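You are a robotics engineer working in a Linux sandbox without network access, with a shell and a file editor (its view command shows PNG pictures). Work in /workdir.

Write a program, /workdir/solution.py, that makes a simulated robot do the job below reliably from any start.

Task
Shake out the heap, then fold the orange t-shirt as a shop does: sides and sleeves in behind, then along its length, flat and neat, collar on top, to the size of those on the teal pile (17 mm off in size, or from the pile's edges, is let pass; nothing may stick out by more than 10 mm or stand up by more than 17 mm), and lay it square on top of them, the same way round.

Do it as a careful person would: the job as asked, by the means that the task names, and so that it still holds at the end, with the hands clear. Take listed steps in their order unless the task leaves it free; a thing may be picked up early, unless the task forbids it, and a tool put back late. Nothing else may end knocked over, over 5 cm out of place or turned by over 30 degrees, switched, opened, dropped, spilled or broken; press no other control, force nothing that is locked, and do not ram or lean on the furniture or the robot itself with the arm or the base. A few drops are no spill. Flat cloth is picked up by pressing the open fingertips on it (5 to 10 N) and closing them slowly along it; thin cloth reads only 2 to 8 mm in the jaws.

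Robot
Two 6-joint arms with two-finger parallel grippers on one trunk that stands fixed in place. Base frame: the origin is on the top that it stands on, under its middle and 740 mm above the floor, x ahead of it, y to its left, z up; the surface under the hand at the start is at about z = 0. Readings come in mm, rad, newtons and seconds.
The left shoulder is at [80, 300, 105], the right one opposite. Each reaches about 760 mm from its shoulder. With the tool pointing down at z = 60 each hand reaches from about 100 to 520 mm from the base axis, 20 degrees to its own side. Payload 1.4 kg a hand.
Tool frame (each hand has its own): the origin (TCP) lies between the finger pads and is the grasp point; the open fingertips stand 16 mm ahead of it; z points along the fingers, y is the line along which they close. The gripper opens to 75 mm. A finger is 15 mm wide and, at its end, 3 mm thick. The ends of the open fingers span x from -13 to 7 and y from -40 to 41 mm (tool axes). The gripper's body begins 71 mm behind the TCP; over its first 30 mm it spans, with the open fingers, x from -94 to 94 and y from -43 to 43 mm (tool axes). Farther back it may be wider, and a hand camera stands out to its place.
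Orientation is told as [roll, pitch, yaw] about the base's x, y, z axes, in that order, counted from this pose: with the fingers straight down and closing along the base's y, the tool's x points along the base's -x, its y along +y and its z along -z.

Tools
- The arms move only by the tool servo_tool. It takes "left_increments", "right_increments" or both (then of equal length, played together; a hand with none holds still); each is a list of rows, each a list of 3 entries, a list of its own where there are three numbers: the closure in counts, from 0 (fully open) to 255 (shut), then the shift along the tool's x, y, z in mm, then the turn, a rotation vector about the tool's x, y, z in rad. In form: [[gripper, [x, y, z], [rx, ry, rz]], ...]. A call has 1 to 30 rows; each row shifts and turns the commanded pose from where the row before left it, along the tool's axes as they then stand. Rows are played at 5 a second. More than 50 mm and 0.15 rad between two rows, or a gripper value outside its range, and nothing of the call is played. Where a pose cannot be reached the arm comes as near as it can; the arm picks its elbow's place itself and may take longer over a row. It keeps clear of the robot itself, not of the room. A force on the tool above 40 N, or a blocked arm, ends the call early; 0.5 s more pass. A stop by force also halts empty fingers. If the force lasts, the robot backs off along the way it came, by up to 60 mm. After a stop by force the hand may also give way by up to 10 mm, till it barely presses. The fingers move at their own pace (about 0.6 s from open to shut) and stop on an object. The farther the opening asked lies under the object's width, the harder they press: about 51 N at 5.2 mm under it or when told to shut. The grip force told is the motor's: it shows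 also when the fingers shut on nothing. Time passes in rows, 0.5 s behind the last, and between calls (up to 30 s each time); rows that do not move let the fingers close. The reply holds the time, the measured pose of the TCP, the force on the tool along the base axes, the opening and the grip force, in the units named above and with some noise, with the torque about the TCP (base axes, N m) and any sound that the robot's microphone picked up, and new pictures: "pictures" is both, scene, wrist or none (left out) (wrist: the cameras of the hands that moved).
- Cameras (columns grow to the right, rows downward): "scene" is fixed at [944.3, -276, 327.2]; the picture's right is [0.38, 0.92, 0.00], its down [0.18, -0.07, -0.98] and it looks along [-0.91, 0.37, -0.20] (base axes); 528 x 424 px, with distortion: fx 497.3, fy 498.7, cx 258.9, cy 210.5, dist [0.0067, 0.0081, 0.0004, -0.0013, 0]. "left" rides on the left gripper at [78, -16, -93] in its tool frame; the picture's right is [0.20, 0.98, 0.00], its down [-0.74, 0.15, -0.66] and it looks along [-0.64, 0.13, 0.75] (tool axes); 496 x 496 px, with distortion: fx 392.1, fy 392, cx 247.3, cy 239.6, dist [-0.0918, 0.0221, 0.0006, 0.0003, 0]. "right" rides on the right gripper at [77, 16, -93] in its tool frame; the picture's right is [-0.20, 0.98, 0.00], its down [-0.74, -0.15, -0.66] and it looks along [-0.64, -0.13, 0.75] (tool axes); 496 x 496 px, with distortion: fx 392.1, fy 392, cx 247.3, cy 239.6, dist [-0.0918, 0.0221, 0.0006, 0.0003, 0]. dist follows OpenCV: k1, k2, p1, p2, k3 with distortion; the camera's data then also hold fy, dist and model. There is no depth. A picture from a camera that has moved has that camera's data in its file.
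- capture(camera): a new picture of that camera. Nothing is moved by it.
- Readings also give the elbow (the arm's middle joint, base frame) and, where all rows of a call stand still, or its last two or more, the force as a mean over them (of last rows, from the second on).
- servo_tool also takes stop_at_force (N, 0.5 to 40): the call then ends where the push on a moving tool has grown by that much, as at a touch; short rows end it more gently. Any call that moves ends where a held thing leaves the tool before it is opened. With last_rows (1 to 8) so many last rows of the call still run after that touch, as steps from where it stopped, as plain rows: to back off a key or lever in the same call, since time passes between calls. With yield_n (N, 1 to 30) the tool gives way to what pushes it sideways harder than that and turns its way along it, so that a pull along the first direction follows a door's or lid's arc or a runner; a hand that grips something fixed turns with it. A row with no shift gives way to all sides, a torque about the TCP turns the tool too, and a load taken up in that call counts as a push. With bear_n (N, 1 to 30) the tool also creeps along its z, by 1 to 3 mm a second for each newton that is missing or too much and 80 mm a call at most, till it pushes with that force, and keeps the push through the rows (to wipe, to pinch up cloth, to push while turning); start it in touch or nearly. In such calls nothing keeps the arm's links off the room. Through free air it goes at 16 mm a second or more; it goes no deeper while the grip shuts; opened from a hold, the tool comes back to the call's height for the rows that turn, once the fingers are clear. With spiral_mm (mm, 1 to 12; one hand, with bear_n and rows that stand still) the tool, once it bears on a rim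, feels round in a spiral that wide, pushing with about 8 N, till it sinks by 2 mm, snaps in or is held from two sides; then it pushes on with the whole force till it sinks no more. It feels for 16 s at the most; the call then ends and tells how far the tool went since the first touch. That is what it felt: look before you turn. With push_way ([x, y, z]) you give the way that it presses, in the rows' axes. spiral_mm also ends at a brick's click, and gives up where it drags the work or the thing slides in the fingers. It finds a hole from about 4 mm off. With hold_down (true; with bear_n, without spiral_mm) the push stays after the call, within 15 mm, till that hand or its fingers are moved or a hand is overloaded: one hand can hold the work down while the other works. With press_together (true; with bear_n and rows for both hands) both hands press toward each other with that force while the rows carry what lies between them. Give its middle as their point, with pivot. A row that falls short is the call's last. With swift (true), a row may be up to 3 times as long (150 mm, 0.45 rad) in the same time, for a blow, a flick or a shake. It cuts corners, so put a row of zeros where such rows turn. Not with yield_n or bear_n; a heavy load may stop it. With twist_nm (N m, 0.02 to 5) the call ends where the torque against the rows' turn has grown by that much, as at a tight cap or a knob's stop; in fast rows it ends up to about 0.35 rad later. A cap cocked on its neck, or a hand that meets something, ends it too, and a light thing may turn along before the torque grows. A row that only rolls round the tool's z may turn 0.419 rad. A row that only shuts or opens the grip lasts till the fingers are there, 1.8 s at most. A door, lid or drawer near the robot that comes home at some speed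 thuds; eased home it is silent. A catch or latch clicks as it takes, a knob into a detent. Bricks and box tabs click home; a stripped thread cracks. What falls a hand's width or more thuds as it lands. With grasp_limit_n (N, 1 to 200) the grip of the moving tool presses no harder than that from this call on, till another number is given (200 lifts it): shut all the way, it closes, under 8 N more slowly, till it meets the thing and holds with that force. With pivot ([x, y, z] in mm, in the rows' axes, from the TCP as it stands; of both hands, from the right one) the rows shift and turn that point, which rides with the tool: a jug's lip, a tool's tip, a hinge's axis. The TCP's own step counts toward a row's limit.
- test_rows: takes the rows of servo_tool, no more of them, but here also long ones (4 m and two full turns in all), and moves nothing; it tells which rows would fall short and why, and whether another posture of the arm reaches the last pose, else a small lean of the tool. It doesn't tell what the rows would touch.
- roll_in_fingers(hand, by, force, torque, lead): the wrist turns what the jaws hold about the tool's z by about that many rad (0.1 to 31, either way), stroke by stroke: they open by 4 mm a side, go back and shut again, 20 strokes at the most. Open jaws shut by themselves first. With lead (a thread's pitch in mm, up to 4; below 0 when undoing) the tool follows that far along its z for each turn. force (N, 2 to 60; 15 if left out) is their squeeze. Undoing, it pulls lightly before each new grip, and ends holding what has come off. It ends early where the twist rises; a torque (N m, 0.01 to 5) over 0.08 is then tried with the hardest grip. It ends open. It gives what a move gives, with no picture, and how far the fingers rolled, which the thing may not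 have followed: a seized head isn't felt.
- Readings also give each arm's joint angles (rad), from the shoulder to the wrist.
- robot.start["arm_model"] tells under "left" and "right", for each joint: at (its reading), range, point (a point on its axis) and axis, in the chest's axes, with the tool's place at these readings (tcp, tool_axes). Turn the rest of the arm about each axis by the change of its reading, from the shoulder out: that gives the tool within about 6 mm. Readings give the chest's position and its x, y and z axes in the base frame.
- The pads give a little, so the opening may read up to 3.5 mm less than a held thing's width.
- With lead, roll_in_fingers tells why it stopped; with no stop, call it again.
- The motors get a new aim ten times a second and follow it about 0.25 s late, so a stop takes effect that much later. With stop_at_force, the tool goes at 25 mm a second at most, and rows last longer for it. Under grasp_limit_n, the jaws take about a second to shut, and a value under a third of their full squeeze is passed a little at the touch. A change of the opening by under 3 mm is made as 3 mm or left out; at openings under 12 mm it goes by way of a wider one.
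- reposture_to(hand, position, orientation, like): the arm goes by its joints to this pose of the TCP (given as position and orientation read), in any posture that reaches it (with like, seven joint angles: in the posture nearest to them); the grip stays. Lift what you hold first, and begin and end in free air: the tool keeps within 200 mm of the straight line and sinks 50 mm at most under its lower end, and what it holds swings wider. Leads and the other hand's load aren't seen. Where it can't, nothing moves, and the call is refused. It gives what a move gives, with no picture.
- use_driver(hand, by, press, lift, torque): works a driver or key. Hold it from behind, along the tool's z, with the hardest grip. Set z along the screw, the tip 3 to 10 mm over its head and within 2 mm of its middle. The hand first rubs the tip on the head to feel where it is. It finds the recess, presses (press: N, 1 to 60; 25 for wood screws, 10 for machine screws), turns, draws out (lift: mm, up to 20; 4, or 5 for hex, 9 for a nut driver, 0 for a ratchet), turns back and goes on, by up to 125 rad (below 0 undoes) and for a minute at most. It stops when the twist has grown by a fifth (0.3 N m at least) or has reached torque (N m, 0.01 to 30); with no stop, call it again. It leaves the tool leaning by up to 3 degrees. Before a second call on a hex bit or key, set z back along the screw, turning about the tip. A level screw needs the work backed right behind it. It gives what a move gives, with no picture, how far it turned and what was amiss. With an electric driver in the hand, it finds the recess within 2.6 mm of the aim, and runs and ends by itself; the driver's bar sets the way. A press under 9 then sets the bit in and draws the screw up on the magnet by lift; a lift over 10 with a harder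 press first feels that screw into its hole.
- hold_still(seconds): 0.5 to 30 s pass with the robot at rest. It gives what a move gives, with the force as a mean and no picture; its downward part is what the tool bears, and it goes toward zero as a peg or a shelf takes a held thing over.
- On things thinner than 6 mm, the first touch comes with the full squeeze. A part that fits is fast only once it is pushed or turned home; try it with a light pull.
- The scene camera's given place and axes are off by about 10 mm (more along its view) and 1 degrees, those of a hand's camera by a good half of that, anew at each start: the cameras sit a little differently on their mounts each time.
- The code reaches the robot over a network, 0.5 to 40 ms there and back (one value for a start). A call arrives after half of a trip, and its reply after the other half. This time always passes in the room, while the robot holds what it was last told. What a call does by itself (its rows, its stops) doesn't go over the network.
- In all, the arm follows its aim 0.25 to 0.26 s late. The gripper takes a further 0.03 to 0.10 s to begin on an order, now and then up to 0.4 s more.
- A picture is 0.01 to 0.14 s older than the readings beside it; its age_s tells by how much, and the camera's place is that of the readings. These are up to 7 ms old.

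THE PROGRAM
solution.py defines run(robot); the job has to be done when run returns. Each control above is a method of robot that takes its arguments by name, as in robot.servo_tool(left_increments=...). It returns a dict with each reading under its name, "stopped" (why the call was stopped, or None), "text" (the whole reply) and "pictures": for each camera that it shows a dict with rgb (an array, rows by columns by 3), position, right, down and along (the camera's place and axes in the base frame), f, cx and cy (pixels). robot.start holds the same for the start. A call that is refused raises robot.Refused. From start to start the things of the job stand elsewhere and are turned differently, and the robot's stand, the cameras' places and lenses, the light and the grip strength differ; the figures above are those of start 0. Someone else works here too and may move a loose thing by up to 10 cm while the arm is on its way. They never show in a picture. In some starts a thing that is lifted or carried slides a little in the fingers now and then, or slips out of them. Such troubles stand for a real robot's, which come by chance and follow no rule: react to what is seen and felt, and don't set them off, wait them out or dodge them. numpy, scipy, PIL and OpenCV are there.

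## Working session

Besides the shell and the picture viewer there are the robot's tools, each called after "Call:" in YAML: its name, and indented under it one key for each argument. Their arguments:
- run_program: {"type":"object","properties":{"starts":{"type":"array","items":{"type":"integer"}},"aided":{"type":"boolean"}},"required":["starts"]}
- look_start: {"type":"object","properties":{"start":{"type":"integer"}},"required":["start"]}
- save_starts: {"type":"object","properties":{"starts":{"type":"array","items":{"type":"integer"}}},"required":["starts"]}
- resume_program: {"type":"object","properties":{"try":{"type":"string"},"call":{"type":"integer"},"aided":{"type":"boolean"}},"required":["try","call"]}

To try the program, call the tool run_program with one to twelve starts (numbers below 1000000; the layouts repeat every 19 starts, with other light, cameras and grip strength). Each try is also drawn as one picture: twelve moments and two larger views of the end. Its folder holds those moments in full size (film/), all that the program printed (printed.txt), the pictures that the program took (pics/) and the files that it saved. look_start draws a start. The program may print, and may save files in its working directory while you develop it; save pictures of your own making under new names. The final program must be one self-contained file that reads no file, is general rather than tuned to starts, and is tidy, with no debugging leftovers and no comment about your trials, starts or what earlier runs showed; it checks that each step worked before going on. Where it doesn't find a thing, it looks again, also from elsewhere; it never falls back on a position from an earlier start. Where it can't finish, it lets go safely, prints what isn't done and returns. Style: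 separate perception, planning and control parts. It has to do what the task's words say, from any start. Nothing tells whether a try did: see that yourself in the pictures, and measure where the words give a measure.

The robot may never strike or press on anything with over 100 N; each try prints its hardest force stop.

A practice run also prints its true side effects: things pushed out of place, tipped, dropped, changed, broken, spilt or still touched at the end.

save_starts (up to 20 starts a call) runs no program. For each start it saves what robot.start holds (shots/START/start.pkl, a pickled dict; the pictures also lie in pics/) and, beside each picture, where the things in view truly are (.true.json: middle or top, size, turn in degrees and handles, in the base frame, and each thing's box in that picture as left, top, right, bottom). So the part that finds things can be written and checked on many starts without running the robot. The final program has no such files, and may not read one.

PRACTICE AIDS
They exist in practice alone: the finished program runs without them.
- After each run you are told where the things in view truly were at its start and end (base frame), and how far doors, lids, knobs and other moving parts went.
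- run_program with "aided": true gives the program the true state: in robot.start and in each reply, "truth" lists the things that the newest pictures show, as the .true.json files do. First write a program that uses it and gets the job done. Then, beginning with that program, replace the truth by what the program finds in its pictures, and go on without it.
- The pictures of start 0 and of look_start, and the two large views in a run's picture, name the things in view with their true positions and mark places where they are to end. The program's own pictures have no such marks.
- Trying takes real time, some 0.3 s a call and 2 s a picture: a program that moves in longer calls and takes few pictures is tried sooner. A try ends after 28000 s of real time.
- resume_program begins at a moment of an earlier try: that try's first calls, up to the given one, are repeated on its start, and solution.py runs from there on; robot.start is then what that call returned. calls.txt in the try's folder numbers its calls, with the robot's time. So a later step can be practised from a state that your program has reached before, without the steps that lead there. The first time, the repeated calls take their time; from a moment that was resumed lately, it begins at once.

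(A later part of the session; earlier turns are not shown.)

```bash
cd /workdir && cat src/b2_plan.py src/b4_room.py src/x_dev.py; cat dev/e37.py dev/q26.py dev/mk.sh dev/ed.py
```

```text
# ---------------------------------------------------------------- planning: postures

TOOL_X, TOOL_Y, TOOL_Z = np.eye(3)


def bounded_step(normal, gradient, low, high):
    """The step toward a quadratic cost's minimum; one by one, parts that would pass a bound are held at it."""
    step, free = np.zeros(len(gradient)), np.ones(len(gradient), bool)
    while free.any():
        step[free] = -np.linalg.solve(normal[free][:, free], gradient[free] + normal[free][:, ~free] @ step[~free])
        over = np.maximum(low - step, step - high)
        if over.max() <= 0:
            break
        worst = over.argmax()
        step[worst], free[worst] = np.clip(step[worst], low[worst], high[worst]), False
    return step


@dataclass
class Goal:
    """A place for the fingertips, and wishes: (tool axis, way it should point, weight in mm per rad)."""
    tip: np.ndarray
    wishes: list
    opening: float = 0.0
    firm: tuple = (5.0, 5.0, 5.0)

    def shifted(self, offset):
        return replace(self, tip=self.tip + offset)

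    def flipped(self):
        """The same goal with the two fingers changed over."""
        return replace(self, wishes=[(axis * [-1, -1, 1], way, weight) for axis, way, weight in self.wishes])


class Body:
    """An arm at given readings as a set of balls, with how the joints move them."""
    HAND = np.array([[-44, 0, -140], [-44, 0, -90], [-60, 22, -85], [-60, -22, -85], [-20, 0, -35],
                     [30, 0, -110], [78, 0, -93], [0, 0, 5]], float)
    RADII = np.array([45, 45, 65, 62, 36, 36, 44, 62, 40, 40, 40, 45, 45, 45, 45, 35, 35, 22, 15, 30, 12.0])
    MOVED = np.arange(6) < np.array([0, 0, 0, 1, 2, 2, 2, 2, 3, 3, 3, 3, 4] + [6] * 8)[:, None]
    BASE, WRIST = slice(0, 7), slice(12, None)

    def __init__(self, arm, q):
        tcp, tool, points, axes = chain = arm.chain(q)
        rotation, shift = arm.correction(arm.posture(q, chain))
        self.tip, self.tool = rotation @ (tcp + tool @ TIP) + shift, rotation @ tool
        foot, forearm = lifted(arm.foot, 0), points[3] - points[2]
        share = np.array([[0.25], [0.5], [0.75], [1.0]])
        self.balls = np.vstack([foot + [[0, -70, 0], [0, 70, 0], [0, 0, 35]], points[1],
                                points[1] + share * (points[2] - points[1]),
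                                points[2] + share * forearm + (1 - share) * 55 * unit(cross(forearm, axes[2])),
                                points[4], tcp + self.HAND @ tool.T])
        self.heights = self.balls @ rotation[2] + shift[2]
        self.motion = cross(axes, self.balls[:, None] - points) * self.MOVED[..., None]
        self.tip_motion, self.axes = cross(axes, self.tip - points), axes


class Postures:
    """Finds joint readings that meet goals and keep clear of the robot, the table and the pile."""
    POLE = np.array([[14 - 0.084 * z, 0, z, 30] for z in range(0, 560, 40)])
    ARM_GAP, TABLE_GAP, JOINT_GAP, FINGER = 38.0, 6.0, 0.1, 20.0

    def __init__(self, arms, body_gap=18.0):
        self.arms, self.body_gap, self.obstacles = arms, body_gap, np.zeros((0, 4))
        self.reach = 102.0 + body_gap, 800.0

    def terms(self, bodies, goals):
        """Weighted misfits and their slopes by both arms' joints; the hard ones and the soft ones."""
        hard, soft = [], []

        def add(kind, misfit, weight, **slopes_by_hand):
            slope = np.zeros((len(misfit), 12))
            for name, block in slopes_by_hand.items():
                slope[:, 6 * HANDS.index(name):][:, :6] = block
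            kind.append(weight * np.c_[misfit, slope])

        def too_near(first, radii, second, gap):
            offset = first[:, None] - second[:, :3]
            distance = np.linalg.norm(offset, axis=2)
            short = distance - radii[:, None] - second[:, 3] - gap
            i, j = np.nonzero(short < 0)
            return i, j, short[i, j], (offset[i, j] / distance[i, j, None])[:, None]

        for hand, goal in goals.items():
            body = bodies[hand]
            add(hard, body.tip - goal.tip, np.c_[list(goal.firm)], **{hand: body.tip_motion.T})
            for axis, way, weight in goal.wishes:
                now = body.tool @ axis
                add(soft, now - way, weight, **{hand: cross(body.axes, now).T})
            balls, radii, motion = (part[Body.WRIST] for part in (body.balls, Body.RADII, body.motion))
            i, j, short, way = too_near(balls, radii, np.c_[body.balls, Body.RADII][Body.BASE], self.body_gap)
            add(hard, short, 3, **{hand: ((motion[i] - body.motion[j]) * way).sum(2)})
            i, _, short, way = too_near(body.balls[4:], Body.RADII[4:], self.POLE, self.body_gap)
            add(hard, short, 3, **{hand: (body.motion[4:][i] * way).sum(2)})
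            i, _, short, way = too_near(balls[:-1], radii[:-1], self.obstacles, self.TABLE_GAP)
            add(hard, short, 3, **{hand: (motion[i] * way).sum(2)})
            if goal.tip[2] < PILE_TOP:
                fingers = body.tip + np.outer([1, -1], body.tool[:, 1]) * goal.opening / 2
                _, _, short, way = too_near(fingers, np.full(2, self.FINGER), self.obstacles, self.TABLE_GAP)
                add(hard, short, 3, **{hand: (body.tip_motion * way).sum(2)})
            short = (body.heights - Body.RADII)[Body.WRIST][:-1] - self.TABLE_GAP
            add(hard, short[short < 0], 3, **{hand: motion[:-1][short < 0, :, 2]})
        if len(bodies) == 2:
            left, right = bodies["left"], bodies["right"]
            i, j, short, way = too_near(left.balls, Body.RADII, np.c_[right.balls, Body.RADII], self.ARM_GAP)
            add(hard, short, 3, left=(left.motion[i] * way).sum(2), right=-(right.motion[j] * way).sum(2))
        return np.vstack(hard), np.vstack([np.zeros((0, 13))] + soft)

    def solve(self, goals, start, rounds=25, stay=6.0):
        """Readings near the start that meet the goals, how far they miss (about mm), and the wishes' cost.

        Hands that have a start but no goal stand still and are kept clear of.
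        """
        moving = [hand for hand in HANDS if hand in goals]
        columns = 1 + np.flatnonzero(np.repeat([hand in goals for hand in HANDS], 6))
        low, high = (np.vstack([self.arms[hand].limits for hand in moving]) + [self.JOINT_GAP, -self.JOINT_GAP]).T
        first = np.concatenate([start[hand] for hand in moving])
        bodies = {hand: Body(self.arms[hand], q) for hand, q in start.items() if hand not in goals}
        q, best, damping = np.clip(first, low, high), None, 400.0
        for _ in range(rounds):
            bodies.update({hand: Body(self.arms[hand], part) for hand, part in zip(moving, q.reshape(-1, 6))})
            hard, soft = self.terms(bodies, goals)
            cost = hard[:, 0] @ hard[:, 0] + soft[:, 0] @ soft[:, 0] + stay ** 2 * (q - first) @ (q - first)
            if best is None or cost < best[0]:
                settled = best is not None and damping < 1000 and best[0] - cost < 0.01 * cost + 0.02
                best, damping = (cost, q, hard, soft), damping / 3
                if settled:
                    break
            else:
                damping = damping * 6 + 300
            _, q, hard, soft = best
            terms = np.vstack([hard, soft])
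            slope = terms[:, columns]
            change = bounded_step(slope.T @ slope + (damping + stay ** 2) * np.eye(len(q)),
                                  slope.T @ terms[:, 0] + stay ** 2 * (q - first), low - q, high - q)
            q = q + change * min(1.0, 0.35 / max(np.abs(change).max(), 1e-9))
        _, q, hard, soft = best
        return {**start, **dict(zip(moving, q.reshape(-1, 6)))}, np.linalg.norm(hard[:, 0]) / 3, np.linalg.norm(soft[:, 0])

    def cleared(self, hand, q):
        """These readings, changed only as far as it takes to keep the arm clear."""
        goal = Goal(self.arms[hand].true_pose(q)[0], [], firm=(0.1, 0.1, 0.1))
        return self.solve({hand: goal}, {hand: q}, stay=40.0)[0][hand]

    def follow(self, courses, start):
        """Paths along the hands' lists of goals, with the worst miss and the worst cost on the way."""
        paths, q, miss, cost = {hand: [] for hand in courses}, start, 0.0, 0.0
        for goals in zip(*courses.values()):
            q, this_miss, this_cost = self.solve(dict(zip(courses, goals)), q)
            miss, cost = max(miss, this_miss), max(cost, this_cost)
            for hand, goal in zip(courses, goals):
                paths[hand].append((q[hand], goal.opening))
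        return paths, miss, cost

    def search(self, courses, limit=300.0):
        """The best way to begin these courses: its cost, its readings, and the hands that do it flipped.

        A hand that has no course is taken to be parked.
        """
        options, best = {}, (np.inf, None, ())
        for hand, course in courses.items():
            options[hand] = self.beginnings(hand, course, limit)
            if not options[hand]:
                return best
        for choice in sorted(itertools.product(*options.values()), key=lambda parts: max(p[0] for p in parts)):
            if max(part[0] for part in choice) < best[0]:
                start = {**dict.fromkeys(HANDS, Arm.PARK), **{hand: part[1] for hand, part in zip(courses, choice)}}
                flipped = [hand for hand, part in zip(courses, choice) if part[2]]
                paths, miss, cost = self.follow({hand: [goal.flipped() if hand in flipped else goal for goal in course]
                                                 for hand, course in courses.items()}, start)
                if 10 * miss + cost < best[0]:
                    best = 10 * miss + cost, {hand: path[0][0] for hand, path in paths.items()}, flipped
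        return best

    def beginnings(self, hand, course, limit=300.0):
        """Ways for one hand alone to begin a course: (cost, readings, flipped)."""
        arm, first, found = self.arms[hand], course[0], []
        if not all(self.reach[0] < np.linalg.norm(goal.tip[:2] - arm.foot) < self.reach[1] for goal in course):
            return found
        rough = replace(first, wishes=[wish for wish in first.wishes if not wish[0][:2].any()])
        q = self.solve({hand: rough}, {hand: arm.seed(first.tip, 0.0)}, stay=1.0)[0][hand]
        _, tool, _, axes = arm.chain(q)
        for flipped in (False, True):
            goals = [goal.flipped() if flipped else goal for goal in course]
            axis, way, _ = next(wish for wish in goals[0].wishes if not wish[0][2])
            roll = wrap(q[5] + np.arctan2(cross(tool @ axis, way) @ axes[5], (tool @ axis) @ way))
            if abs(roll) < 2.7:
                start, miss, cost = self.solve({hand: goals[0]}, {hand: np.r_[q[:5], roll]}, 40, stay=1.0)
                if 10 * miss + cost < limit:
                    _, miss, cost = self.follow({hand: goals}, start)
                    found.append((10 * miss + cost, start[hand], flipped))
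        return [option for option in found if option[0] < limit]

    def transit(self, ends, start, lowest):
        """Paths through free air to the end readings: evenly by the joints, bent round what is in the way."""
        paths, miss, q = {hand: [] for hand in ends}, 0.0, dict(start)
        count = int(max(np.abs(ends[hand] - start[hand]).max() for hand in ends) / 0.25) + 1
        for left in range(count, 1, -1):
            q.update({hand: q[hand] + (ends[hand] - q[hand]) / left for hand in ends})
            tips = {hand: self.arms[hand].true_pose(q[hand])[0] for hand in ends}
            goals = {hand: Goal(lifted(tip, max(tip[2], lowest)), [], firm=(0.1, 0.1, 5.0 * (tip[2] < lowest) + 0.1))
                     for hand, tip in tips.items()}
            q, this_miss, _ = self.solve(goals, q, stay=40.0)
            miss = max(miss, this_miss)
            for hand in ends:
                paths[hand].append(q[hand])
        return {hand: paths[hand] + [ends[hand]] for hand in ends}, miss


# ---------------------------------------------------------------- planning: where the cloth should lie

class Room:
    """Finds places for the cloth: on the table, clear of the robot and the pile, and handy for the arms."""
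    PLATE = np.array([[-40, -98], [40, -98], [40, 0], [40, 98], [-40, 98]])
    OVERHANG, CLEAR = 30.0, 8.0

    def __init__(self, arms, shirt):
        self.postures = Postures(arms, body_gap=30.0)
        pole = Postures.POLE[0, :2] + 45 * heading(np.linspace(-1.5, 1.5, 7)).T
        self.robot = np.vstack([pole] + [arm.foot + self.PLATE for arm in arms.values()])
        self.table, self.pile = np.vstack([self.robot, shirt.world(OUTLINE)]), None

    def set_pile(self, pile):
        """The table is known to reach all round the robot, the pile and the shirt's first place."""
        corners = pile.frame.world(pile.outline * 1.02)
        self.pile = np.vstack(np.linspace(corners, np.roll(corners, 1, 0), 6))
        self.table = cv2.convexHull(np.float32(np.vstack([self.table, corners])))[:, 0].astype(float)
        self.postures.obstacles = pile_as_balls(pile)

    def holds(self, frame, outline, from_robot, from_pile):
        if nearest_edge(frame.world(outline), self.table)[0].max() > self.OVERHANG:
            return False
        return all(cv2.pointPolygonTest(np.float32(outline), point, True) < -clear
                   for points, clear in ((self.robot, from_robot), (self.pile, from_pile))
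                   for point in frame.local(points).tolist())

    def best_place(self, frame, outline, angles, shifts, strains, limit, from_pile=CLEAR):
        """The frame in which the greatest of the strains and the way there are least; None if all pass the limit."""
        corners, middle = frame.world(outline), (outline.min(0) + outline.max(0)) / 2
        places = [Frame(frame.world(middle) + shift, frame.angle + angle).at(-middle)
                  for *shift, angle in itertools.product(shifts, shifts, angles)]
        efforts = np.array([0.15 * np.linalg.norm(place.world(outline) - corners, axis=1).mean() for place in places])
        best, lowest = None, np.inf
        for k in np.argsort(efforts):
            bound = min(limit, lowest - efforts[k] - 3)
            if bound <= 0:
                break
            halfway = frame.toward(places[k], 2)[1]
            if self.holds(places[k], outline, self.CLEAR, from_pile) and self.holds(halfway, outline, -20.0, -20.0):
                strain = worst_strain(strains, self.postures, places[k], bound)
                if strain < bound:
                    best, lowest = places[k], strain + efforts[k]
        return best


def side_strain(side):
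    """A strain tells how much more a move costs, with the cloth in some frame, than where it is easy."""
    return lambda postures, shirt, limit: SideFold(side).plan(postures, shirt, limit + SideFold.EASY)[0] - SideFold.EASY


def collar_strain(length, width, middle=0.0):
    def strain(postures, frame, limit):
        outline = CollarFold(Piece(frame.at([middle, 0]), length, width)).outline()
        return postures.search(outline, limit + CollarFold.EASY)[0] - CollarFold.EASY
< truncated lines 267-270 >
...f carry_strain(packet, pile, toes):
    def strain(postures, frame, limit):
        outline = Carry(postures.arms, replace(packet, frame=frame), pile, toes).outline()
        return postures.search(outline, limit + Carry.EASY)[0] - Carry.EASY
    return strain


def tolerant(strain, angle):
    """The strain that is left if the cloth ends up turned by this much either way."""
    def either_way(postures, frame, limit):
        first = strain(postures, frame.at([0, 0], angle), limit)
        return first if first >= limit else max(first, strain(postures, frame.at([0, 0], -angle), limit))
    return either_way


def worst_strain(strains, postures, frame, limit):
    worst = 0.0
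    for strain in strains:
        if worst < limit:
            worst = max(worst, strain(postures, frame, limit))
    return worst


def plan_slide(postures, piece, end, z):
    """How a piece is best taken to another frame: pulled by two hands, or else by one that leads it."""
    start, inner = piece.frame, np.array([piece.length, piece.width]) / 2 - 40
    way = start.toward(end, 2)[1].axes @ (end.origin - start.origin)
    options = []
    if piece.length < 300:                  # the fingers stand on its two ridges, not in the groove between them
        options += [(20 * abs(lag - 0.2), {hand: (np.zeros(2), np.pi / 2 - lag * np.sign(end.angle - start.angle))})
                    for hand in HANDS for lag in (0.0, 0.2, 0.45)]
    else:
        points = [inner * (u, v) for u in (-0.8, -0.3, 0.3, 1) for v in ((-1, 1) if piece.width > 250 else (0,))]
        for pair in itertools.permutations(points, 2):
            if np.linalg.norm(pair[0] - pair[1]) > 200:
                pulled = cv2.convexHull(np.float32([*pair, *(point - 10 * way for point in pair)]))
                pushed = [min(0, cv2.pointPolygonTest(pulled, corner, True)) for corner in piece.outline.tolist()]
                options += [(0.2 * np.linalg.norm(pushed), dict(zip(HANDS, zip(pair, (line, line)))))
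                            for line in (0.0, np.pi / 2)]
        moment = (end.angle - start.angle) * (piece.length ** 2 + piece.width ** 2) / 12
        for point in itertools.product(*np.linspace(-inner, inner, 9).T):
            astray = abs(point[0] * way[1] - point[1] * way[0] - moment) - 0.4 * way @ point
            options += [(170 + 0.5 * astray / max(np.linalg.norm(way), 1.0), {hand: (np.array(point), 0.0)})
                        for hand in HANDS]
    best, lowest = None, np.inf
    for penalty, presses in sorted(options, key=lambda option: option[0]):
        if penalty < lowest:
            slide = Slide(start, end, presses, z)
            cost = postures.search(slide.outline(), 40.0)[0]
            if cost < 40 and cost + penalty < lowest:
                best, lowest = slide, cost + penalty
    return best


# ================================================================ DEV OVERLAY
import pickle, time, os, sys, re, traceback
np.set_printoptions(precision=1, suppress=True, linewidth=200)
T0 = time.time()
LOG = open('log.txt', 'w')
START = int(re.findall(r'start(\d+)', os.getcwd())[-1]) if 'start' in os.getcwd() else -1
NCALL, PICS, JOB = [0], set(), [None]
def say(*a):
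    print(*a, file=LOG, flush=True)
def things(reply, name='orange'):
    t = reply.get('truth') or []
    t = t['things'] if isinstance(t, dict) else t
    return [x for x in t if name in x['name']]
def fmt(f):
    if isinstance(f, Piece): return fmt(f.frame) + ' %.0fx%.0f' % (f.length, f.width)
    return '(%.0f,%.0f,%.2f)' % (*f.origin, f.angle) if isinstance(f, Frame) else str(f)
def callers(n=5):
    f, out = sys._getframe(2), []
    while f and len(out) < n:
        if f.f_code.co_name not in ('wrapped', '<listcomp>', '<lambda>', 'play', 'fly', '<genexpr>'): out.append(f.f_code.co_name)
        f = f.f_back
    return out
_play = Driver.play
def play(self, paths, pictures='none', *a, **k):
    who = callers()
    if pictures == 'none' and who[0] not in ('travel','look_from') and PICS & set(who[:4]): pictures = 'both'
    ok = _play(self, paths, pictures, *a, **k)
    r = self.reply
    for h in paths:
        p, R = self.pose(h); c, _ = self.aimed(h)
        say(f"  [{NCALL[0]}] {'<'.join(who[:3]):28s} t={r['clock']:.1f} real={time.time()-T0:.0f} {h[0]} aim{c} off{p-c} z{np.round(R[:,2]*100).astype(int)} F{np.array(r[h+'_wrist_force'])} e={self.joints(h)[2]:.2f} w={r[h+'_gripper_width']}", '' if ok else 'FAIL %s %s' % (r['stopped'], [x for x in r['text'].split('\n') if 'reach' in x]))
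    teal = [np.array(x['centre'][:2]) for x in things(r, 'teal') if x['centre'][2] > 20]
    if teal:
        if 'teal' in LAST and np.linalg.norm(teal[0] - LAST['teal']) > 1.5: say('R   TEAL MOVED', NCALL[0], '<'.join(who[:3]), teal[0] - LAST['teal'])
        LAST['teal'] = teal[0]
    if not ok: say('R FAIL', NCALL[0], '<'.join(who[:3]), r['stopped'], [x for x in r['text'].split('\n') if 'reach' in x])
    return ok
Driver.play = play
class Counted:
    def __init__(s, r): s.r = r; s.start = r.start; s.Refused = r.Refused
    def __getattr__(s, n):
        def f(*a, **k):
            NCALL[0] += 1
            return getattr(s.r, n)(*a, **k)
        return f
def tell(frame, tag):
    for x in things(JOB[0].driver.reply):
        say('R  ', tag, 'own', np.c_[frame.local(np.array(x['own_corners'])), np.array(x['own_corners'])[:, 2]].round().astype(int).tolist(), 'corners', frame.local(np.array(x['corners'])).round().astype(int).tolist(), 'neck', frame.local(x['neck']).round(), 'top', x['top_z'], 'open', x['lies_open'])
def draw(views, frame, name, z=8, ur=(-60, 500), vr=(-300, 300), us=(0, 217, 434)):
    t = TopView(views, frame, ur, vr, z, 1.0); im = t.rgb.copy()
    for v in (-94.5, 94.5): im[::6, int(v - vr[0])] = (0, 0, 255)
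    for u in us: im[int(u - ur[0]), ::6] = (0, 0, 255)
    cv2.imwrite(name + '.png', im[..., ::-1])
def draw_piece(views, frame, name, z): draw(views, frame, name, z, (-180, 180), (-170, 170), (-114.5, 114.5))
def after(owner, name, fn):
    old = owner[name] if isinstance(owner, dict) else getattr(owner, name)
    def wrapped(*a, **k):
        r = old(*a, **k); fn(r, *a, **k); return r
    owner.__setitem__(name, wrapped) if isinstance(owner, dict) else setattr(owner, name, wrapped)
G = globals(); LAST = {}
def W(): return [JOB[0].driver.width(h) for h in HANDS]
def keep(name, views):
    pickle.dump([(v.rgb, v.labels, v.lens, v.distortion, v.camera()) for v in views], open(name + '.pkl', 'wb'))
def _shirt(r, job):
    say('R shirt', NCALL[0], fmt(job.shirt), job.folded, [tuple(e) for e in side_edges(cloth_points(r, job.shirt, 6), job.shirt, (20, 60, 120, 200, 280, 350, 420)).astype(int).tolist()] if job.folded else '')
    draw(r, job.shirt, 'v%03d_shirt' % NCALL[0], 5); tell(job.shirt, 'shirt')
def _packet(r, job):
    say('R packet', NCALL[0], fmt(job.packet)); draw_piece(LAST['pts'], job.packet.frame, 'v%03d_packet' % NCALL[0], 15); tell(job.packet.frame, 'packet')
def _pile(r, views, frame):
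    say('R pile', NCALL[0], fmt(r), [(r.frame.local(x['centre']).round().tolist(), round(float(np.degrees(wrap(np.radians(x['yaw'] - 90) - r.frame.angle))), 1)) for x in things(JOB[0].driver.reply, 'teal')] if r else '')
    if r: draw_piece(views, r.frame, 'v_pile', 36); keep('pile', views)
def extent(p, name):
    rows = [p[np.abs(p[:, 0] - u) < 4, 1] for u in (-85, -60, -30, 0, 40, 85)]; cols = [p[np.abs(p[:, 1] - v) < 4, 0] for v in (-70, 0, 70)]
    c, s, a = cv2.minAreaRect(np.float32(p)); a = (a + 45) % 90 - 45
    say('R', name, 'box u', p[:, 0].min(), p[:, 0].max(), 'v', p[:, 1].min(), p[:, 1].max(), 'rect', np.round(c), np.round(sorted(s)), round(a, 1), 'sides', [(int(r.min()), int(r.max())) for r in rows if len(r)], 'ends', [(int(r.min()), int(r.max())) for r in cols if len(r)])
def _foot(r, views, frame, label, *a):
    if label == ORANGE and len(r):
        extent(r, 'FINAL'); draw_piece(views, frame, 'v%03d_final' % NCALL[0], 60); tell(frame, 'final'); keep('final', views)
_footprint0 = footprint
after(Job, 'find_shirt', _shirt); after(Job, 'find_packet', _packet); after(G, 'fit_pile', _pile); after(G, 'footprint', _foot)
def _height(r, views, frame, zs):
    col = np.zeros((260, 230), np.uint8)
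    for u, v, z in r: col[int(u + 130):int(u + 132), int(v + 115):int(v + 117)] = np.clip((z - zs[0] - 3) / 45 * 255, 1, 255)
    im = cv2.applyColorMap(col, cv2.COLORMAP_TURBO); im[col == 0] = 0
    cv2.imwrite('h%03d.png' % NCALL[0], np.vstack([TopView(views, frame, (-130, 130), (-115, 115), zs[0] + 22, 1.0).rgb[..., ::-1], im])); keep('h%03d' % NCALL[0], views)
    say('R   height', NCALL[0], len(r), len(r) and np.percentile(r[:, 2], [5, 50, 95, 99.5, 100]), peaks(r, 0, 24)[:3].round().astype(int).tolist(), 'true', [x['top_z'] for x in things(JOB[0].driver.reply)])
after(G, 'height_map', _height)
after(G, 'cloth_points', lambda r, views, *a: LAST.update(pts=views))
after(Job, 'find_strip', lambda r, job: say('R strip', fmt(r)))
after(G, 'match_outline', lambda r, *a: say('   match', fmt(r[0]), round(r[1], 2), round(r[2], 2)))
after(G, 'find_part', lambda r, v, shirt, *a, **k: say('R   sleeve', shirt.local(r[0].world(a[0])) - a[0], round(r[0].angle - shirt.angle, 2), round(r[1], 2)))
after(G, 'calibrate', lambda r, *a: say('R calibrated', fmt(r[0]), round(r[1], 2)))
after(G, 'plan_slide', lambda r, p, piece, end, z: say('R slide', NCALL[0], fmt(piece.frame), '->', fmt(end), r and {h: (p.round().tolist(), round(l, 1)) for h, (p, l) in r.presses.items()}))
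after(Hands, 'pinch', lambda r, *a: say('R   pinch', NCALL[0], W())); after(Hands, 'nip', lambda r, *a: say('R   nip', NCALL[0], r, W()))
after(Hands, 'scoop', lambda r, h, c: say('R   scoop', NCALL[0], r, W(), JOB[0].toes))
after(Hands, 'prepare', lambda r, h, o, *a: say('R   plan', callers()[1:3], round(h.postures.search(o)[0]), h.flipped))
after(Hands, 'nudge', lambda r, h, n: say('R   nudge', NCALL[0], JOB[0].pile.frame.local(n.frame.origin).round(), round(n.overhang), [round(h.postures.search({k: n.outline()})[0]) if np.isfinite(h.postures.search({k: n.outline()})[0]) else None for k in HANDS]))
after(Driver, 'anchor', lambda r, d, h: say('R anchor', NCALL[0], h, d.adrift, d.pose(h)[0] - d.aimed(h)[0], d.reply['text'][-200:].replace('\n', '|')))
_survey = Job.survey
def survey(job):
    f = f'/workdir/cache/{START}.pkl'
    if not os.path.exists(f):
        _survey(job); pickle.dump((job.driver.robot.start, {h: job.driver.arms[h].errors for h in HANDS}, (job.shirt.origin, job.shirt.angle), job.eyes.fingers), open(f, 'wb')); return
    _, e, sh, job.eyes.fingers = pickle.load(open(f, 'rb'))
    for h in HANDS: job.driver.arms[h].errors = e[h]
    job.shirt = Frame(*sh); job.room = Room(job.driver.arms, job.shirt); job.eyes.park(*HANDS)
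    exec(open('/workdir/dev/layouts.py').read().split('if __name__')[0], LAST); p = LAST['L'][START % 19][1]
    job.find_pile(Frame(np.array(p['centre'][:2]), np.radians(p['yaw'] - 90)))
Job.survey = survey
def state(job): return dict(start=job.driver.robot.start, errors={h: job.driver.arms[h].errors for h in HANDS}, fingers=job.eyes.fingers, shirt=(job.shirt.origin, job.shirt.angle), folded=list(job.folded), table=job.room.table, toes=job.toes, **{k: v and (v.frame.origin, v.frame.angle, v.length, v.width) for k, v in (('pile', job.pile), ('packet', job.packet))})
HOOKS, RESUME, STOP = {}, None, 99
def run(robot):
    r, first = Counted(robot), 0
    if robot.start['clock'] > 0:
        s = pickle.load(open(f'/workdir/runs/{RESUME[0]}/state{RESUME[1]}.pkl', 'rb')); first = RESUME[1]; r.start = s['start']
    job = JOB[0] = Job(r); d = job.driver
    if first:
        d.reply = robot.start; job.eyes.fingers = s['fingers']; job.shirt = Frame(*s['shirt']); job.folded = s['folded']; job.toes = s['toes']
        for h in HANDS: d.arms[h].errors = s['errors'][h]; d.take_up(h); d.opening[h] = d.width(h)
        job.pile, job.packet = (v and Piece(Frame(v[0], v[1]), v[2], v[3]) for v in (s['pile'], s['packet']))
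        if job.pile.length < 222: job.pile = Piece(job.pile.frame.at([1.5, 0]), job.pile.length + 14, job.pile.width + 11)
        job.room = Room(d.arms, job.shirt); job.room.table = s['table']; job.room.set_pile(job.pile); d.postures.obstacles = pile_as_balls(job.pile)
    HOOKS.get('init', lambda j: 0)(job)
    for k, (name, step) in list(enumerate(job.steps()))[first:STOP]:
        if k: pickle.dump(state(job), open(f'state{k}.pkl', 'wb'))
        say('R == step', k, name, 'at call', NCALL[0], 't', round(d.reply['clock']), 'real', round(time.time() - T0))
        try:
            step(); HOOKS.get(k, lambda j: 0)(job)
        except Exception as e:
            say('R TROUBLE', repr(e), '' if isinstance(e, Trouble) else traceback.format_exc()); print('TROUBLE', repr(e)); job.hands.put_down(); return
def laid_look(job):
    views = job.eyes.look_round(job.pile.frame.origin)
    uv = _footprint0(views, job.pile.frame, ORANGE, np.arange(PILE_TOP + 6, PILE_TOP + 30, 4))
    if len(uv): extent(uv, 'LAID'); draw_piece(views, job.pile.frame, 'v%03d_laid' % NCALL[0], 60); tell(job.pile.frame, 'laid'); keep('laid', views)

HOOKS[6] = laid_look
exec(open('/workdir/dev/q25.py').read().split("if __name__")[0])
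for d in [d for a in sys.argv[1:] for d in sorted(glob.glob(f'/workdir/runs/{a}*'))]:
    s=pickle.load(open(d+'/state7.pkl','rb')); pile=Frame(*s['pile'][:2]); pk=Frame(*s['packet'][:2])
    P=[fit_piece(footprint([V(x) for x in pickle.load(open(d+f'/{n}.pkl','rb'))],pile,ORANGE,np.arange(48,72,4)),0.) for n in('laid','final')]
    L=open(d+'/log.txt').read()
    def tips(pat,k):
        r=re.findall(pat+r'\S* +t=\S+ real=\S+ (\w) aim\[(.*?)\] off\[(.*?)\] z\[(.*?)\]',L); r=r[k:][:2]
        return np.array([np.array(x[1].split(),float)+np.array(x[2].split(),float) for x in r]),np.array([x[3].split() for x in r],float)
    a,za=tips('move<scoop<lay',-2); n=-3 if d.endswith(('31','69')) else -2
    b,zb=tips('move<glide<lay',n); a,b=pk.local(a),pile.local(b)
    ang=lambda t: np.degrees(np.arctan2(-(t[0,0]-t[1,0]),t[0,1]-t[1,1]))
    toe=lambda z,f: np.degrees(np.arcsin(z[:,:2]@f.axes[0]/100))
    print(d[-7:],'laid',P[0].frame.origin,'%5.1f final %5.1f'%tuple(np.degrees([p.frame.angle for p in P])),'| hands %5.1f'%(ang(b)-ang(a)),'(%5.1f %5.1f)'%(ang(a),ang(b)),'shift',(b-a).mean(0),'toes',toe(za,pk),toe(zb,pile),'turn %.2f'%wrap(pile.angle-pk.angle))
#!/bin/bash
cd /workdir; F="src/a_head.py src/b_percept.py src/b2_plan.py src/b3_moves.py src/b4_room.py src/c_control.py src/e_skills.py src/f_job.py"
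if [ $# -gt 0 ]; then cat $F src/x_dev.py "$@" > solution.py; else cat $F > solution.py; fi; python3 -m py_compile solution.py; date
def sub(f,a,b,n=1):
    f='/workdir/src/'+f; s=open(f).read(); assert s.count(a)>=1,(f,a); open(f,'w').write(s.replace(a,b) if n==0 else s.replace(a,b,n))
def between(f,a,b,new):
    f='/workdir/src/'+f; s=open(f).read(); i=s.index(a); j=s.index(b,i) if b else len(s); open(f,'w').write(s[:i]+new+s[j:])
```

```bash
cd /workdir && diff src_bak_ctx11/b3_moves.py src/b3_moves.py; diff src_bak_ctx11/f_job.py src/f_job.py; python3 dev/q26.py 052; python3 dev/fin.py 052
```

```text
152,155c152,157
<     LEAN, OPENING, GAP, BITE, DEEPER, PUSH = 1.25, 54.0, 12.0, 22.0, 16.0, 1.5
<     GRIP_U, SLACK, HEIGHT, HOLD, EASY = -6.0, 20.0, 140.0, 150.0, 25.0
<     LEAD = np.array([6.0, -3.0])            # the packet settles short of where the hands lay it
<     STRETCH = 6.0                           # by which the cloth and the arm give before a drawn packet follows
---
>     LEAN, OPENING, GAP, BITE, GIVE, DEEPER, PUSH = 1.25, 54.0, 12.0, 22.0, 7.0, 16.0, 1.5
>     GRIP_U, SLACK, HEIGHT, HOLD, EASY = -6.0, 20.0, 170.0, 150.0, 25.0
>     LEAD = np.array([8.0, -6.0])            # the packet settles short of where the hands lay it
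>     SHALLOWER = 0.045                       # an arm gets so much less far under it for each mm of its greater reach
>     AHEAD = 34.0                            # its drooping end touches first, so it is laid away from that end
>     STRETCH = 3.0                           # by which the cloth and the arm give before a drawn packet follows
159c161
<         half = min(packet.width, pile.width + 2) / 2 - inset        # its upper half may overhang the lower one
---
>         half = min(packet.width, pile.width - 9) / 2 - inset        # its upper half may overhang the lower one
161,162c163,164
<         self.edge = {hand: Jaws(packet.frame, SIDES[hand], self.GRIP_U - self.BITE * np.tan(toe), half, 1.0, self.LEAN, skew=toe)
<                      for hand, toe in toes.items()}
---
>         self.edge = {hand: Jaws(packet.frame, SIDES[hand], self.GRIP_U - (self.BITE - self.GIVE) * np.tan(toe), half, 1.0,
>                                 self.LEAN, skew=toe) for hand, toe in toes.items()}
164c166,168
<         self.square = {hand: Jaws(pile.frame.at(self.LEAD), SIDES[hand], self.GRIP_U, half - self.BITE, PILE_TOP + 18, 1.2,
---
>         left, right = (np.linalg.norm(packet.frame.world([0, side * half]) - arms[hand].foot) for hand, side in SIDES.items())
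>         place = pile.frame.at(self.LEAD + [0, self.SHALLOWER * (left - right)])
>         self.square = {hand: Jaws(place, SIDES[hand], self.GRIP_U, half - self.BITE, PILE_TOP + 18, 1.2,
203,205c207,210
<     def slack(self, poses, z):
<         return self.within_reach({hand: replace(jaws, z=z, v=jaws.v - self.SLACK, lean=0.8, toe=self.laid[hand].toe,
<                                                 skew=0.0, care=0.4, hold=self.HOLD) for hand, jaws in poses.items()})
---
>     def slack(self, poses, z, ahead=0.0):
>         return self.within_reach({hand: replace(jaws, u=jaws.u + ahead, v=jaws.v - self.SLACK, z=z, lean=0.8, skew=0.0,
>                                                 toe=self.laid[hand].toe, care=0.4, hold=self.HOLD)
>                                   for hand, jaws in poses.items()})
208c213
<         up, over = self.slack(self.held, self.HEIGHT), self.slack(self.laid, self.HEIGHT)
---
>         up, over = self.slack(self.held, self.HEIGHT), self.slack(self.laid, self.HEIGHT, self.AHEAD)
237a243,275
> @dataclass
> class Nudge:
>     """An edge that overhangs the pile pushed in, with the open fingers standing side by side along it.
> 
>     The frame lies where that edge belongs, with its u pointing away from the pile.
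>     """
>     frame: Frame
>     overhang: float
>     OPENING, HALF_FINGER, GAP, GIVE, Z = 60.0, 3.0, 18.0, 7.0, PILE_TOP + 7
> 
>     @classmethod
>     def needed(cls, pile, points, let_pass):
>         """Nudges for the sides and the folded end of a shirt that covers these points."""
>         nudges = []
>         for angle, depth, span in ((np.pi / 2, pile.width, pile.length), (-np.pi / 2, pile.width, pile.length),
>                                    (0.0, pile.length, pile.width)):
>             stations = np.linspace(-0.4, 0.4, 17) * span
>             back, front = side_edges(points, pile.frame.at([0, 0], angle - np.pi / 2), stations).T
>             edge = np.clip(np.median(front - back), depth - 6, depth + 8) / 2 if angle else depth / 2
>             if front.max() - depth / 2 > let_pass and front.max() - edge > 3:
>                 along = np.average(stations, weights=np.maximum(front - edge, 0) ** 2)
>                 along = np.clip(along, -span / 2 + 55, span / 2 - 55)
>                 nudges.append(cls(pile.frame.at([0, 0], angle).at([edge, -along]), front.max() - edge))
>         return nudges
> 
>     def goal(self, out):
>         """The fingers' sides so far outside the edge's place."""
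>         return upright(lifted(self.frame.world([out + self.HALF_FINGER, 0]), self.Z), self.frame.axes[1], self.OPENING)
> 
>     def outline(self):
>         return [self.goal(self.overhang + self.GAP), self.goal(-self.GIVE)]
> 
> 
240c278
<     return np.array([[u, side * v] for u, v in spots for side in (-1, 1)])
---
>     return np.reshape([[u, side * v] for u, v in spots for side in (-1, 1)], (-1, 2))
130c130
<         """Slide the strip to where both hands can fold it."""
---
>         """Slide the strip to where both hands can fold it, with room for them beside the pile."""
136,137c136,137
<                                                       np.arange(-200, 201, 25), strains, min(60.0, now - 15))
<             if not place:
---
>                                                       np.arange(-200, 201, 25), strains, min(60.0, now - 15), 100.0)
>             if not place or np.abs(place.world(strip.outline) - strip.frame.world(strip.outline)).max() < 15:
244,245c244,245
<         over, near = carry.slack(carry.laid, carry.HEIGHT), carry.slack(carry.laid, PILE_TOP + 60)
<         for first, second, steps in ((carry.held, low, 6), (low, up, 6), (up, over, 20), (over, near, 5)):
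---
>         over, near = carry.slack(carry.laid, carry.HEIGHT, carry.AHEAD), carry.slack(carry.laid, PILE_TOP + 60, 2.0)
>         for first, second, steps in ((carry.held, low, 6), (low, up, 6), (up, over, 20), (over, near, 7)):
259,261c259,263
<         """Pat the shirt flat. Pats come in pairs and keep off its edges, where they would work it off the pile."""
<         pile, spots = self.pile, [[30, 55], [-10, 55], [-50, 55], [70, 55], [30, 20]]
<         for _ in range(self.TRIES):
---
>         """Pat the shirt flat and square its edges. Pats come in pairs and keep off the edges, which they would spread."""
>         pile, spots, nudges = self.pile, [[30, 55], [-10, 55], [-50, 55], [70, 55], [30, 20]], []
>         for _ in range(self.TRIES + 1):
>             for nudge in nudges:
>                 self.hands.nudge(nudge)
264,265c266,271
<             bumps = peaks(height_map(views, pile.frame, np.arange(PILE_TOP, PILE_TOP + 56, 1.5)), PILE_TOP + 31, 24.0)
<             if len(bumps) == 0:
---
>             uv = footprint(views, pile.frame, ORANGE, np.arange(PILE_TOP + 6, PILE_TOP + 30, 4))
>             if len(uv) < 5000:
>                 raise Trouble("the shirt does not lie on the pile")
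>             bumps = peaks(height_map(views, pile.frame, np.arange(PILE_TOP, PILE_TOP + 56, 1.5)), PILE_TOP + 32, 24.0)
>             spots, nudges = np.clip(bumps[:4, :2], [-80, -58], [80, 58]), Nudge.needed(pile, pile.frame.world(uv), 6.0)
>             if not len(spots) and not nudges:
267d272
<             spots = np.clip(bumps[:4, :2], [-80, -58], [80, 58])
269,271d273
<         uv = footprint(views, pile.frame, ORANGE, np.arange(PILE_TOP + 6, PILE_TOP + 30, 4))
<         if len(uv) < 5000:
<             raise Trouble("the shirt does not lie on the pile")
start59 laid [ 3.2 -1.8]  -0.3 final  -0.7 | hands   4.0 ( -4.3  -0.4) shift [ 3.3 -3.3] toes [46.6  7.4] [45.6  0.3] turn 0.46
start60 laid [-0.1 -0.9]   2.9 final   1.0 | hands   0.1 (  0.1   0.1) shift [5.3 8.7] toes [19.6 19.1] [22.7 10.6] turn 1.24
start62 laid [ 3.5 -1.2]   0.4 final   0.9 | hands   1.0 ( -0.9   0.0) shift [ 5.  -1.4] toes [27.7  9.4] [22.6 -0.4] turn 0.75
start63 laid [ 0.7 -0. ]  -4.7 final  -5.0 | hands   1.4 ( -2.3  -0.9) shift [ 2.9 -1.2] toes [36.2  2.7] [34.1 11.5] turn 0.81
start64 laid [ 1.  -2.7]  -0.0 final  -0.6 | hands   3.6 ( -4.7  -1.2) shift [ 3.8 -5.3] toes [46.  -8.2] [45.8 -0.3] turn 0.66
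start67 laid [-2.2 -1. ]   7.0 final   5.4 | hands   8.8 ( -9.1  -0.3) shift [ 4.3 -2.5] toes [ 46.9 -14.2] [ 45.5 -24.4] turn 0.28
start68 laid [1.8 4.8]  -2.7 final  -1.9 | hands  -1.3 (  1.0  -0.3) shift [ 3.7 -2.6] toes [17.8 12.7] [11.2 22.7] turn 0.65
start69 laid [-0.9 -1.6]  -8.1 final  -7.6 | hands   2.9 ( -5.3  -2.4) shift [  0.2 -39.6] toes [45.4 -8.7] [46.3 -0.8] turn 0.45
start70 laid [-1.8 -6.7]   3.5 final   3.7 | hands   3.7 ( -4.9  -1.1) shift [ 0.2 -5.4] toes [46.9  7.3] [45.7  0.4] turn 0.54
start73 laid [2.  7.4]  -3.2 final   1.9 | hands  -0.5 (  0.7   0.2) shift [6.8 1.5] toes [12.6 18.8] [-0.6 12.2] turn 1.58
start74 laid [4.  0.6]  -0.2 final  -0.2 | hands   4.7 ( -4.4   0.3) shift [ 2.8 -1.9] toes [47.1 -8.4] [46.6  0.3] turn 0.45
start75 laid [ 3.5 -3.2]   7.1 final   4.2 | hands  -1.4 ( -0.1  -1.5) shift [9.1 5.5] toes [14.7  7.7] [22.6 -0.3] turn 1.12
59 ['223x187'] [0.8, 0.0] [7.6, 7.4] | L [ -6  -4  -1  -2] c(  2  -0) a-0.0 | F [ -0  -0  -1  -0] c(  0   0) a 1.1 | F [ -0  -0   0  -0] c(  0  -0) a 1.1 top ['82.0', '74.0', '73.0'] ['75.', '72.'] []
60 ['227x181'] [0.4, 0.2] [6.2, 8.3] | L [ -4  -6   4  -5] c( -0  -4) a-0.0 | F [ -2  -1   2  -5] c(  0  -4) a-2.7 | F [  0  -1   2  -5] c( -0  -4) a-1.7 | F [  0  -1  -1  -4] c( -0  -1) a-2.1 | F [  0  -1  -1  -4] c( -0  -1) a-0.0 top ['87.0', '75.0', '74.0', '74.0', '73.0'] ['78.', '76.5', '76.5', '76.5'] []
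62 ['226x184'] [0.4, 0.0] [53.8, 53.8] [7.4, 7.8] | L [-13 -10   1   0] c(  1  -0) a-0.0 | F [ -7  -8   1  -1] c( -0  -1) a 0.9 | F [ -7  -8   1  -1] c( -0  -1) a 0.9 top ['86.0', '77.0', '75.0'] ['76.5', '73.5'] []
63 ['222x188'] [0.6, 0.2] [6.1, 8.3] | L [-18  -5   0   7] c(  7   3) a 4.1 | F [ -8  -2   0   4] c(  3   2) a 4.2 | F [ -4  -4   0   7] c(  0   3) a 3.9 | F [ -4  -4   0   6] c(  0   2) a 4.4 | F [ -2  -4   2   8] c( -1   3) a 4.5 top ['92.0', '79.0', '76.0', '76.0', '73.0'] ['76.5', '73.5', '75.', '72.'] []
64 ['224x176'] [0.8, 0.0] [8.0, 8.8] | L [-11 -14  -1  -6] c( -2  -3) a-0.0 | F [ -0 -10   0  -8] c( -4  -4) a-0.0 | F [  1 -10   0  -8] c( -5  -4) a-0.0 top ['89.0', '78.0', '74.0'] ['78.', '73.5'] []
67 ['219x189'] [0.8, -0.4] [8.3, 7.8] | L [  4 -10   9   3] c( -7  -3) a-9.1 | F [  6  -6  10   3] c( -6  -4) a-8.0 | F [  6  -6   8   3] c( -6  -2) a-7.4 | F [  6  -7   6   3] c( -6  -2) a-7.3 | F [  6  -7   3   3] c( -6   0) a-8.1 top ['80.0', '71.0', '74.0', '76.0', '77.0'] ['72.', '73.5', '73.5', '75.'] []
68 ['223x184'] [0.2, 0.4] [6.2, 8.5] | L [ -5   1  -5  14] c(  3  10) a 4.5 | F [ -2   2  -5  11] c(  2   8) a 1.6 | F [ -2   2  -4   6] c(  2   5) a 2.4 top ['91.0', '75.0', '75.0'] ['72.', '72.'] []
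69 ['226x177'] [0.8, 0.0] [7.9, 8.6] | L [ -8  -2   2   3] c(  3   1) a 6.3 | F [ -0   1   2   3] c(  1   1) a 5.0 top ['87.0', '73.0'] ['72.'] []
70 ['226x178'] [0.8, 0.0] [7.3, 8.7] | L [ -0  -4   1  -7] c( -2  -4) a-1.2 | F [  4   1   2  -7] c( -2  -5) a-3.8 top ['82.0', '71.0'] ['72.'] []
73 ['224x182'] [0.0, 0.2] [8.7, 7.8] | L [-10   0  -3  15] c(  6   9) a 1.6 | F [ -4   0  -2  15] c(  2   8) a-0.0 | F [ -2   0   2  10] c(  1   4) a 1.1 | F [ -3  -1   2   6] c(  1   2) a-0.0 | F [ -2  -1   2   8] c(  0   3) a-0.0 top ['84.0', '76.0', '74.0', '74.0', '73.0'] ['78.', '75.', '75.', '75.'] []
74 ['224x180'] [0.8, 0.0] [7.0, 6.6] | L [-16  -5  -2   2] c(  5   2) a 4.6 | F [ -8  -0  -2   2] c(  4   2) a 2.6 | F [-10  -0  -0   4] c(  4   2) a 1.7 | F [-10  -0  -0   4] c(  4   2) a 1.7 top ['93.0', '79.0', '75.0', '74.0'] ['78.', '75.', '73.5'] []
75 ['214x186'] [0.4, 0.0] [7.3, 8.2] | L [ -6  -5  10  -4] c(  1  -8) a-7.1 | F [ -2  -0  12  -4] c(  1  -8) a-6.1 | F [ -2  -0   8  -4] c(  1  -6) a-5.4 | F [ -2  -0   6  -6] c(  1  -6) a-5.9 top ['84.0', '73.0', '73.0', '73.0'] ['72.', '70.5', '73.5'] []
```

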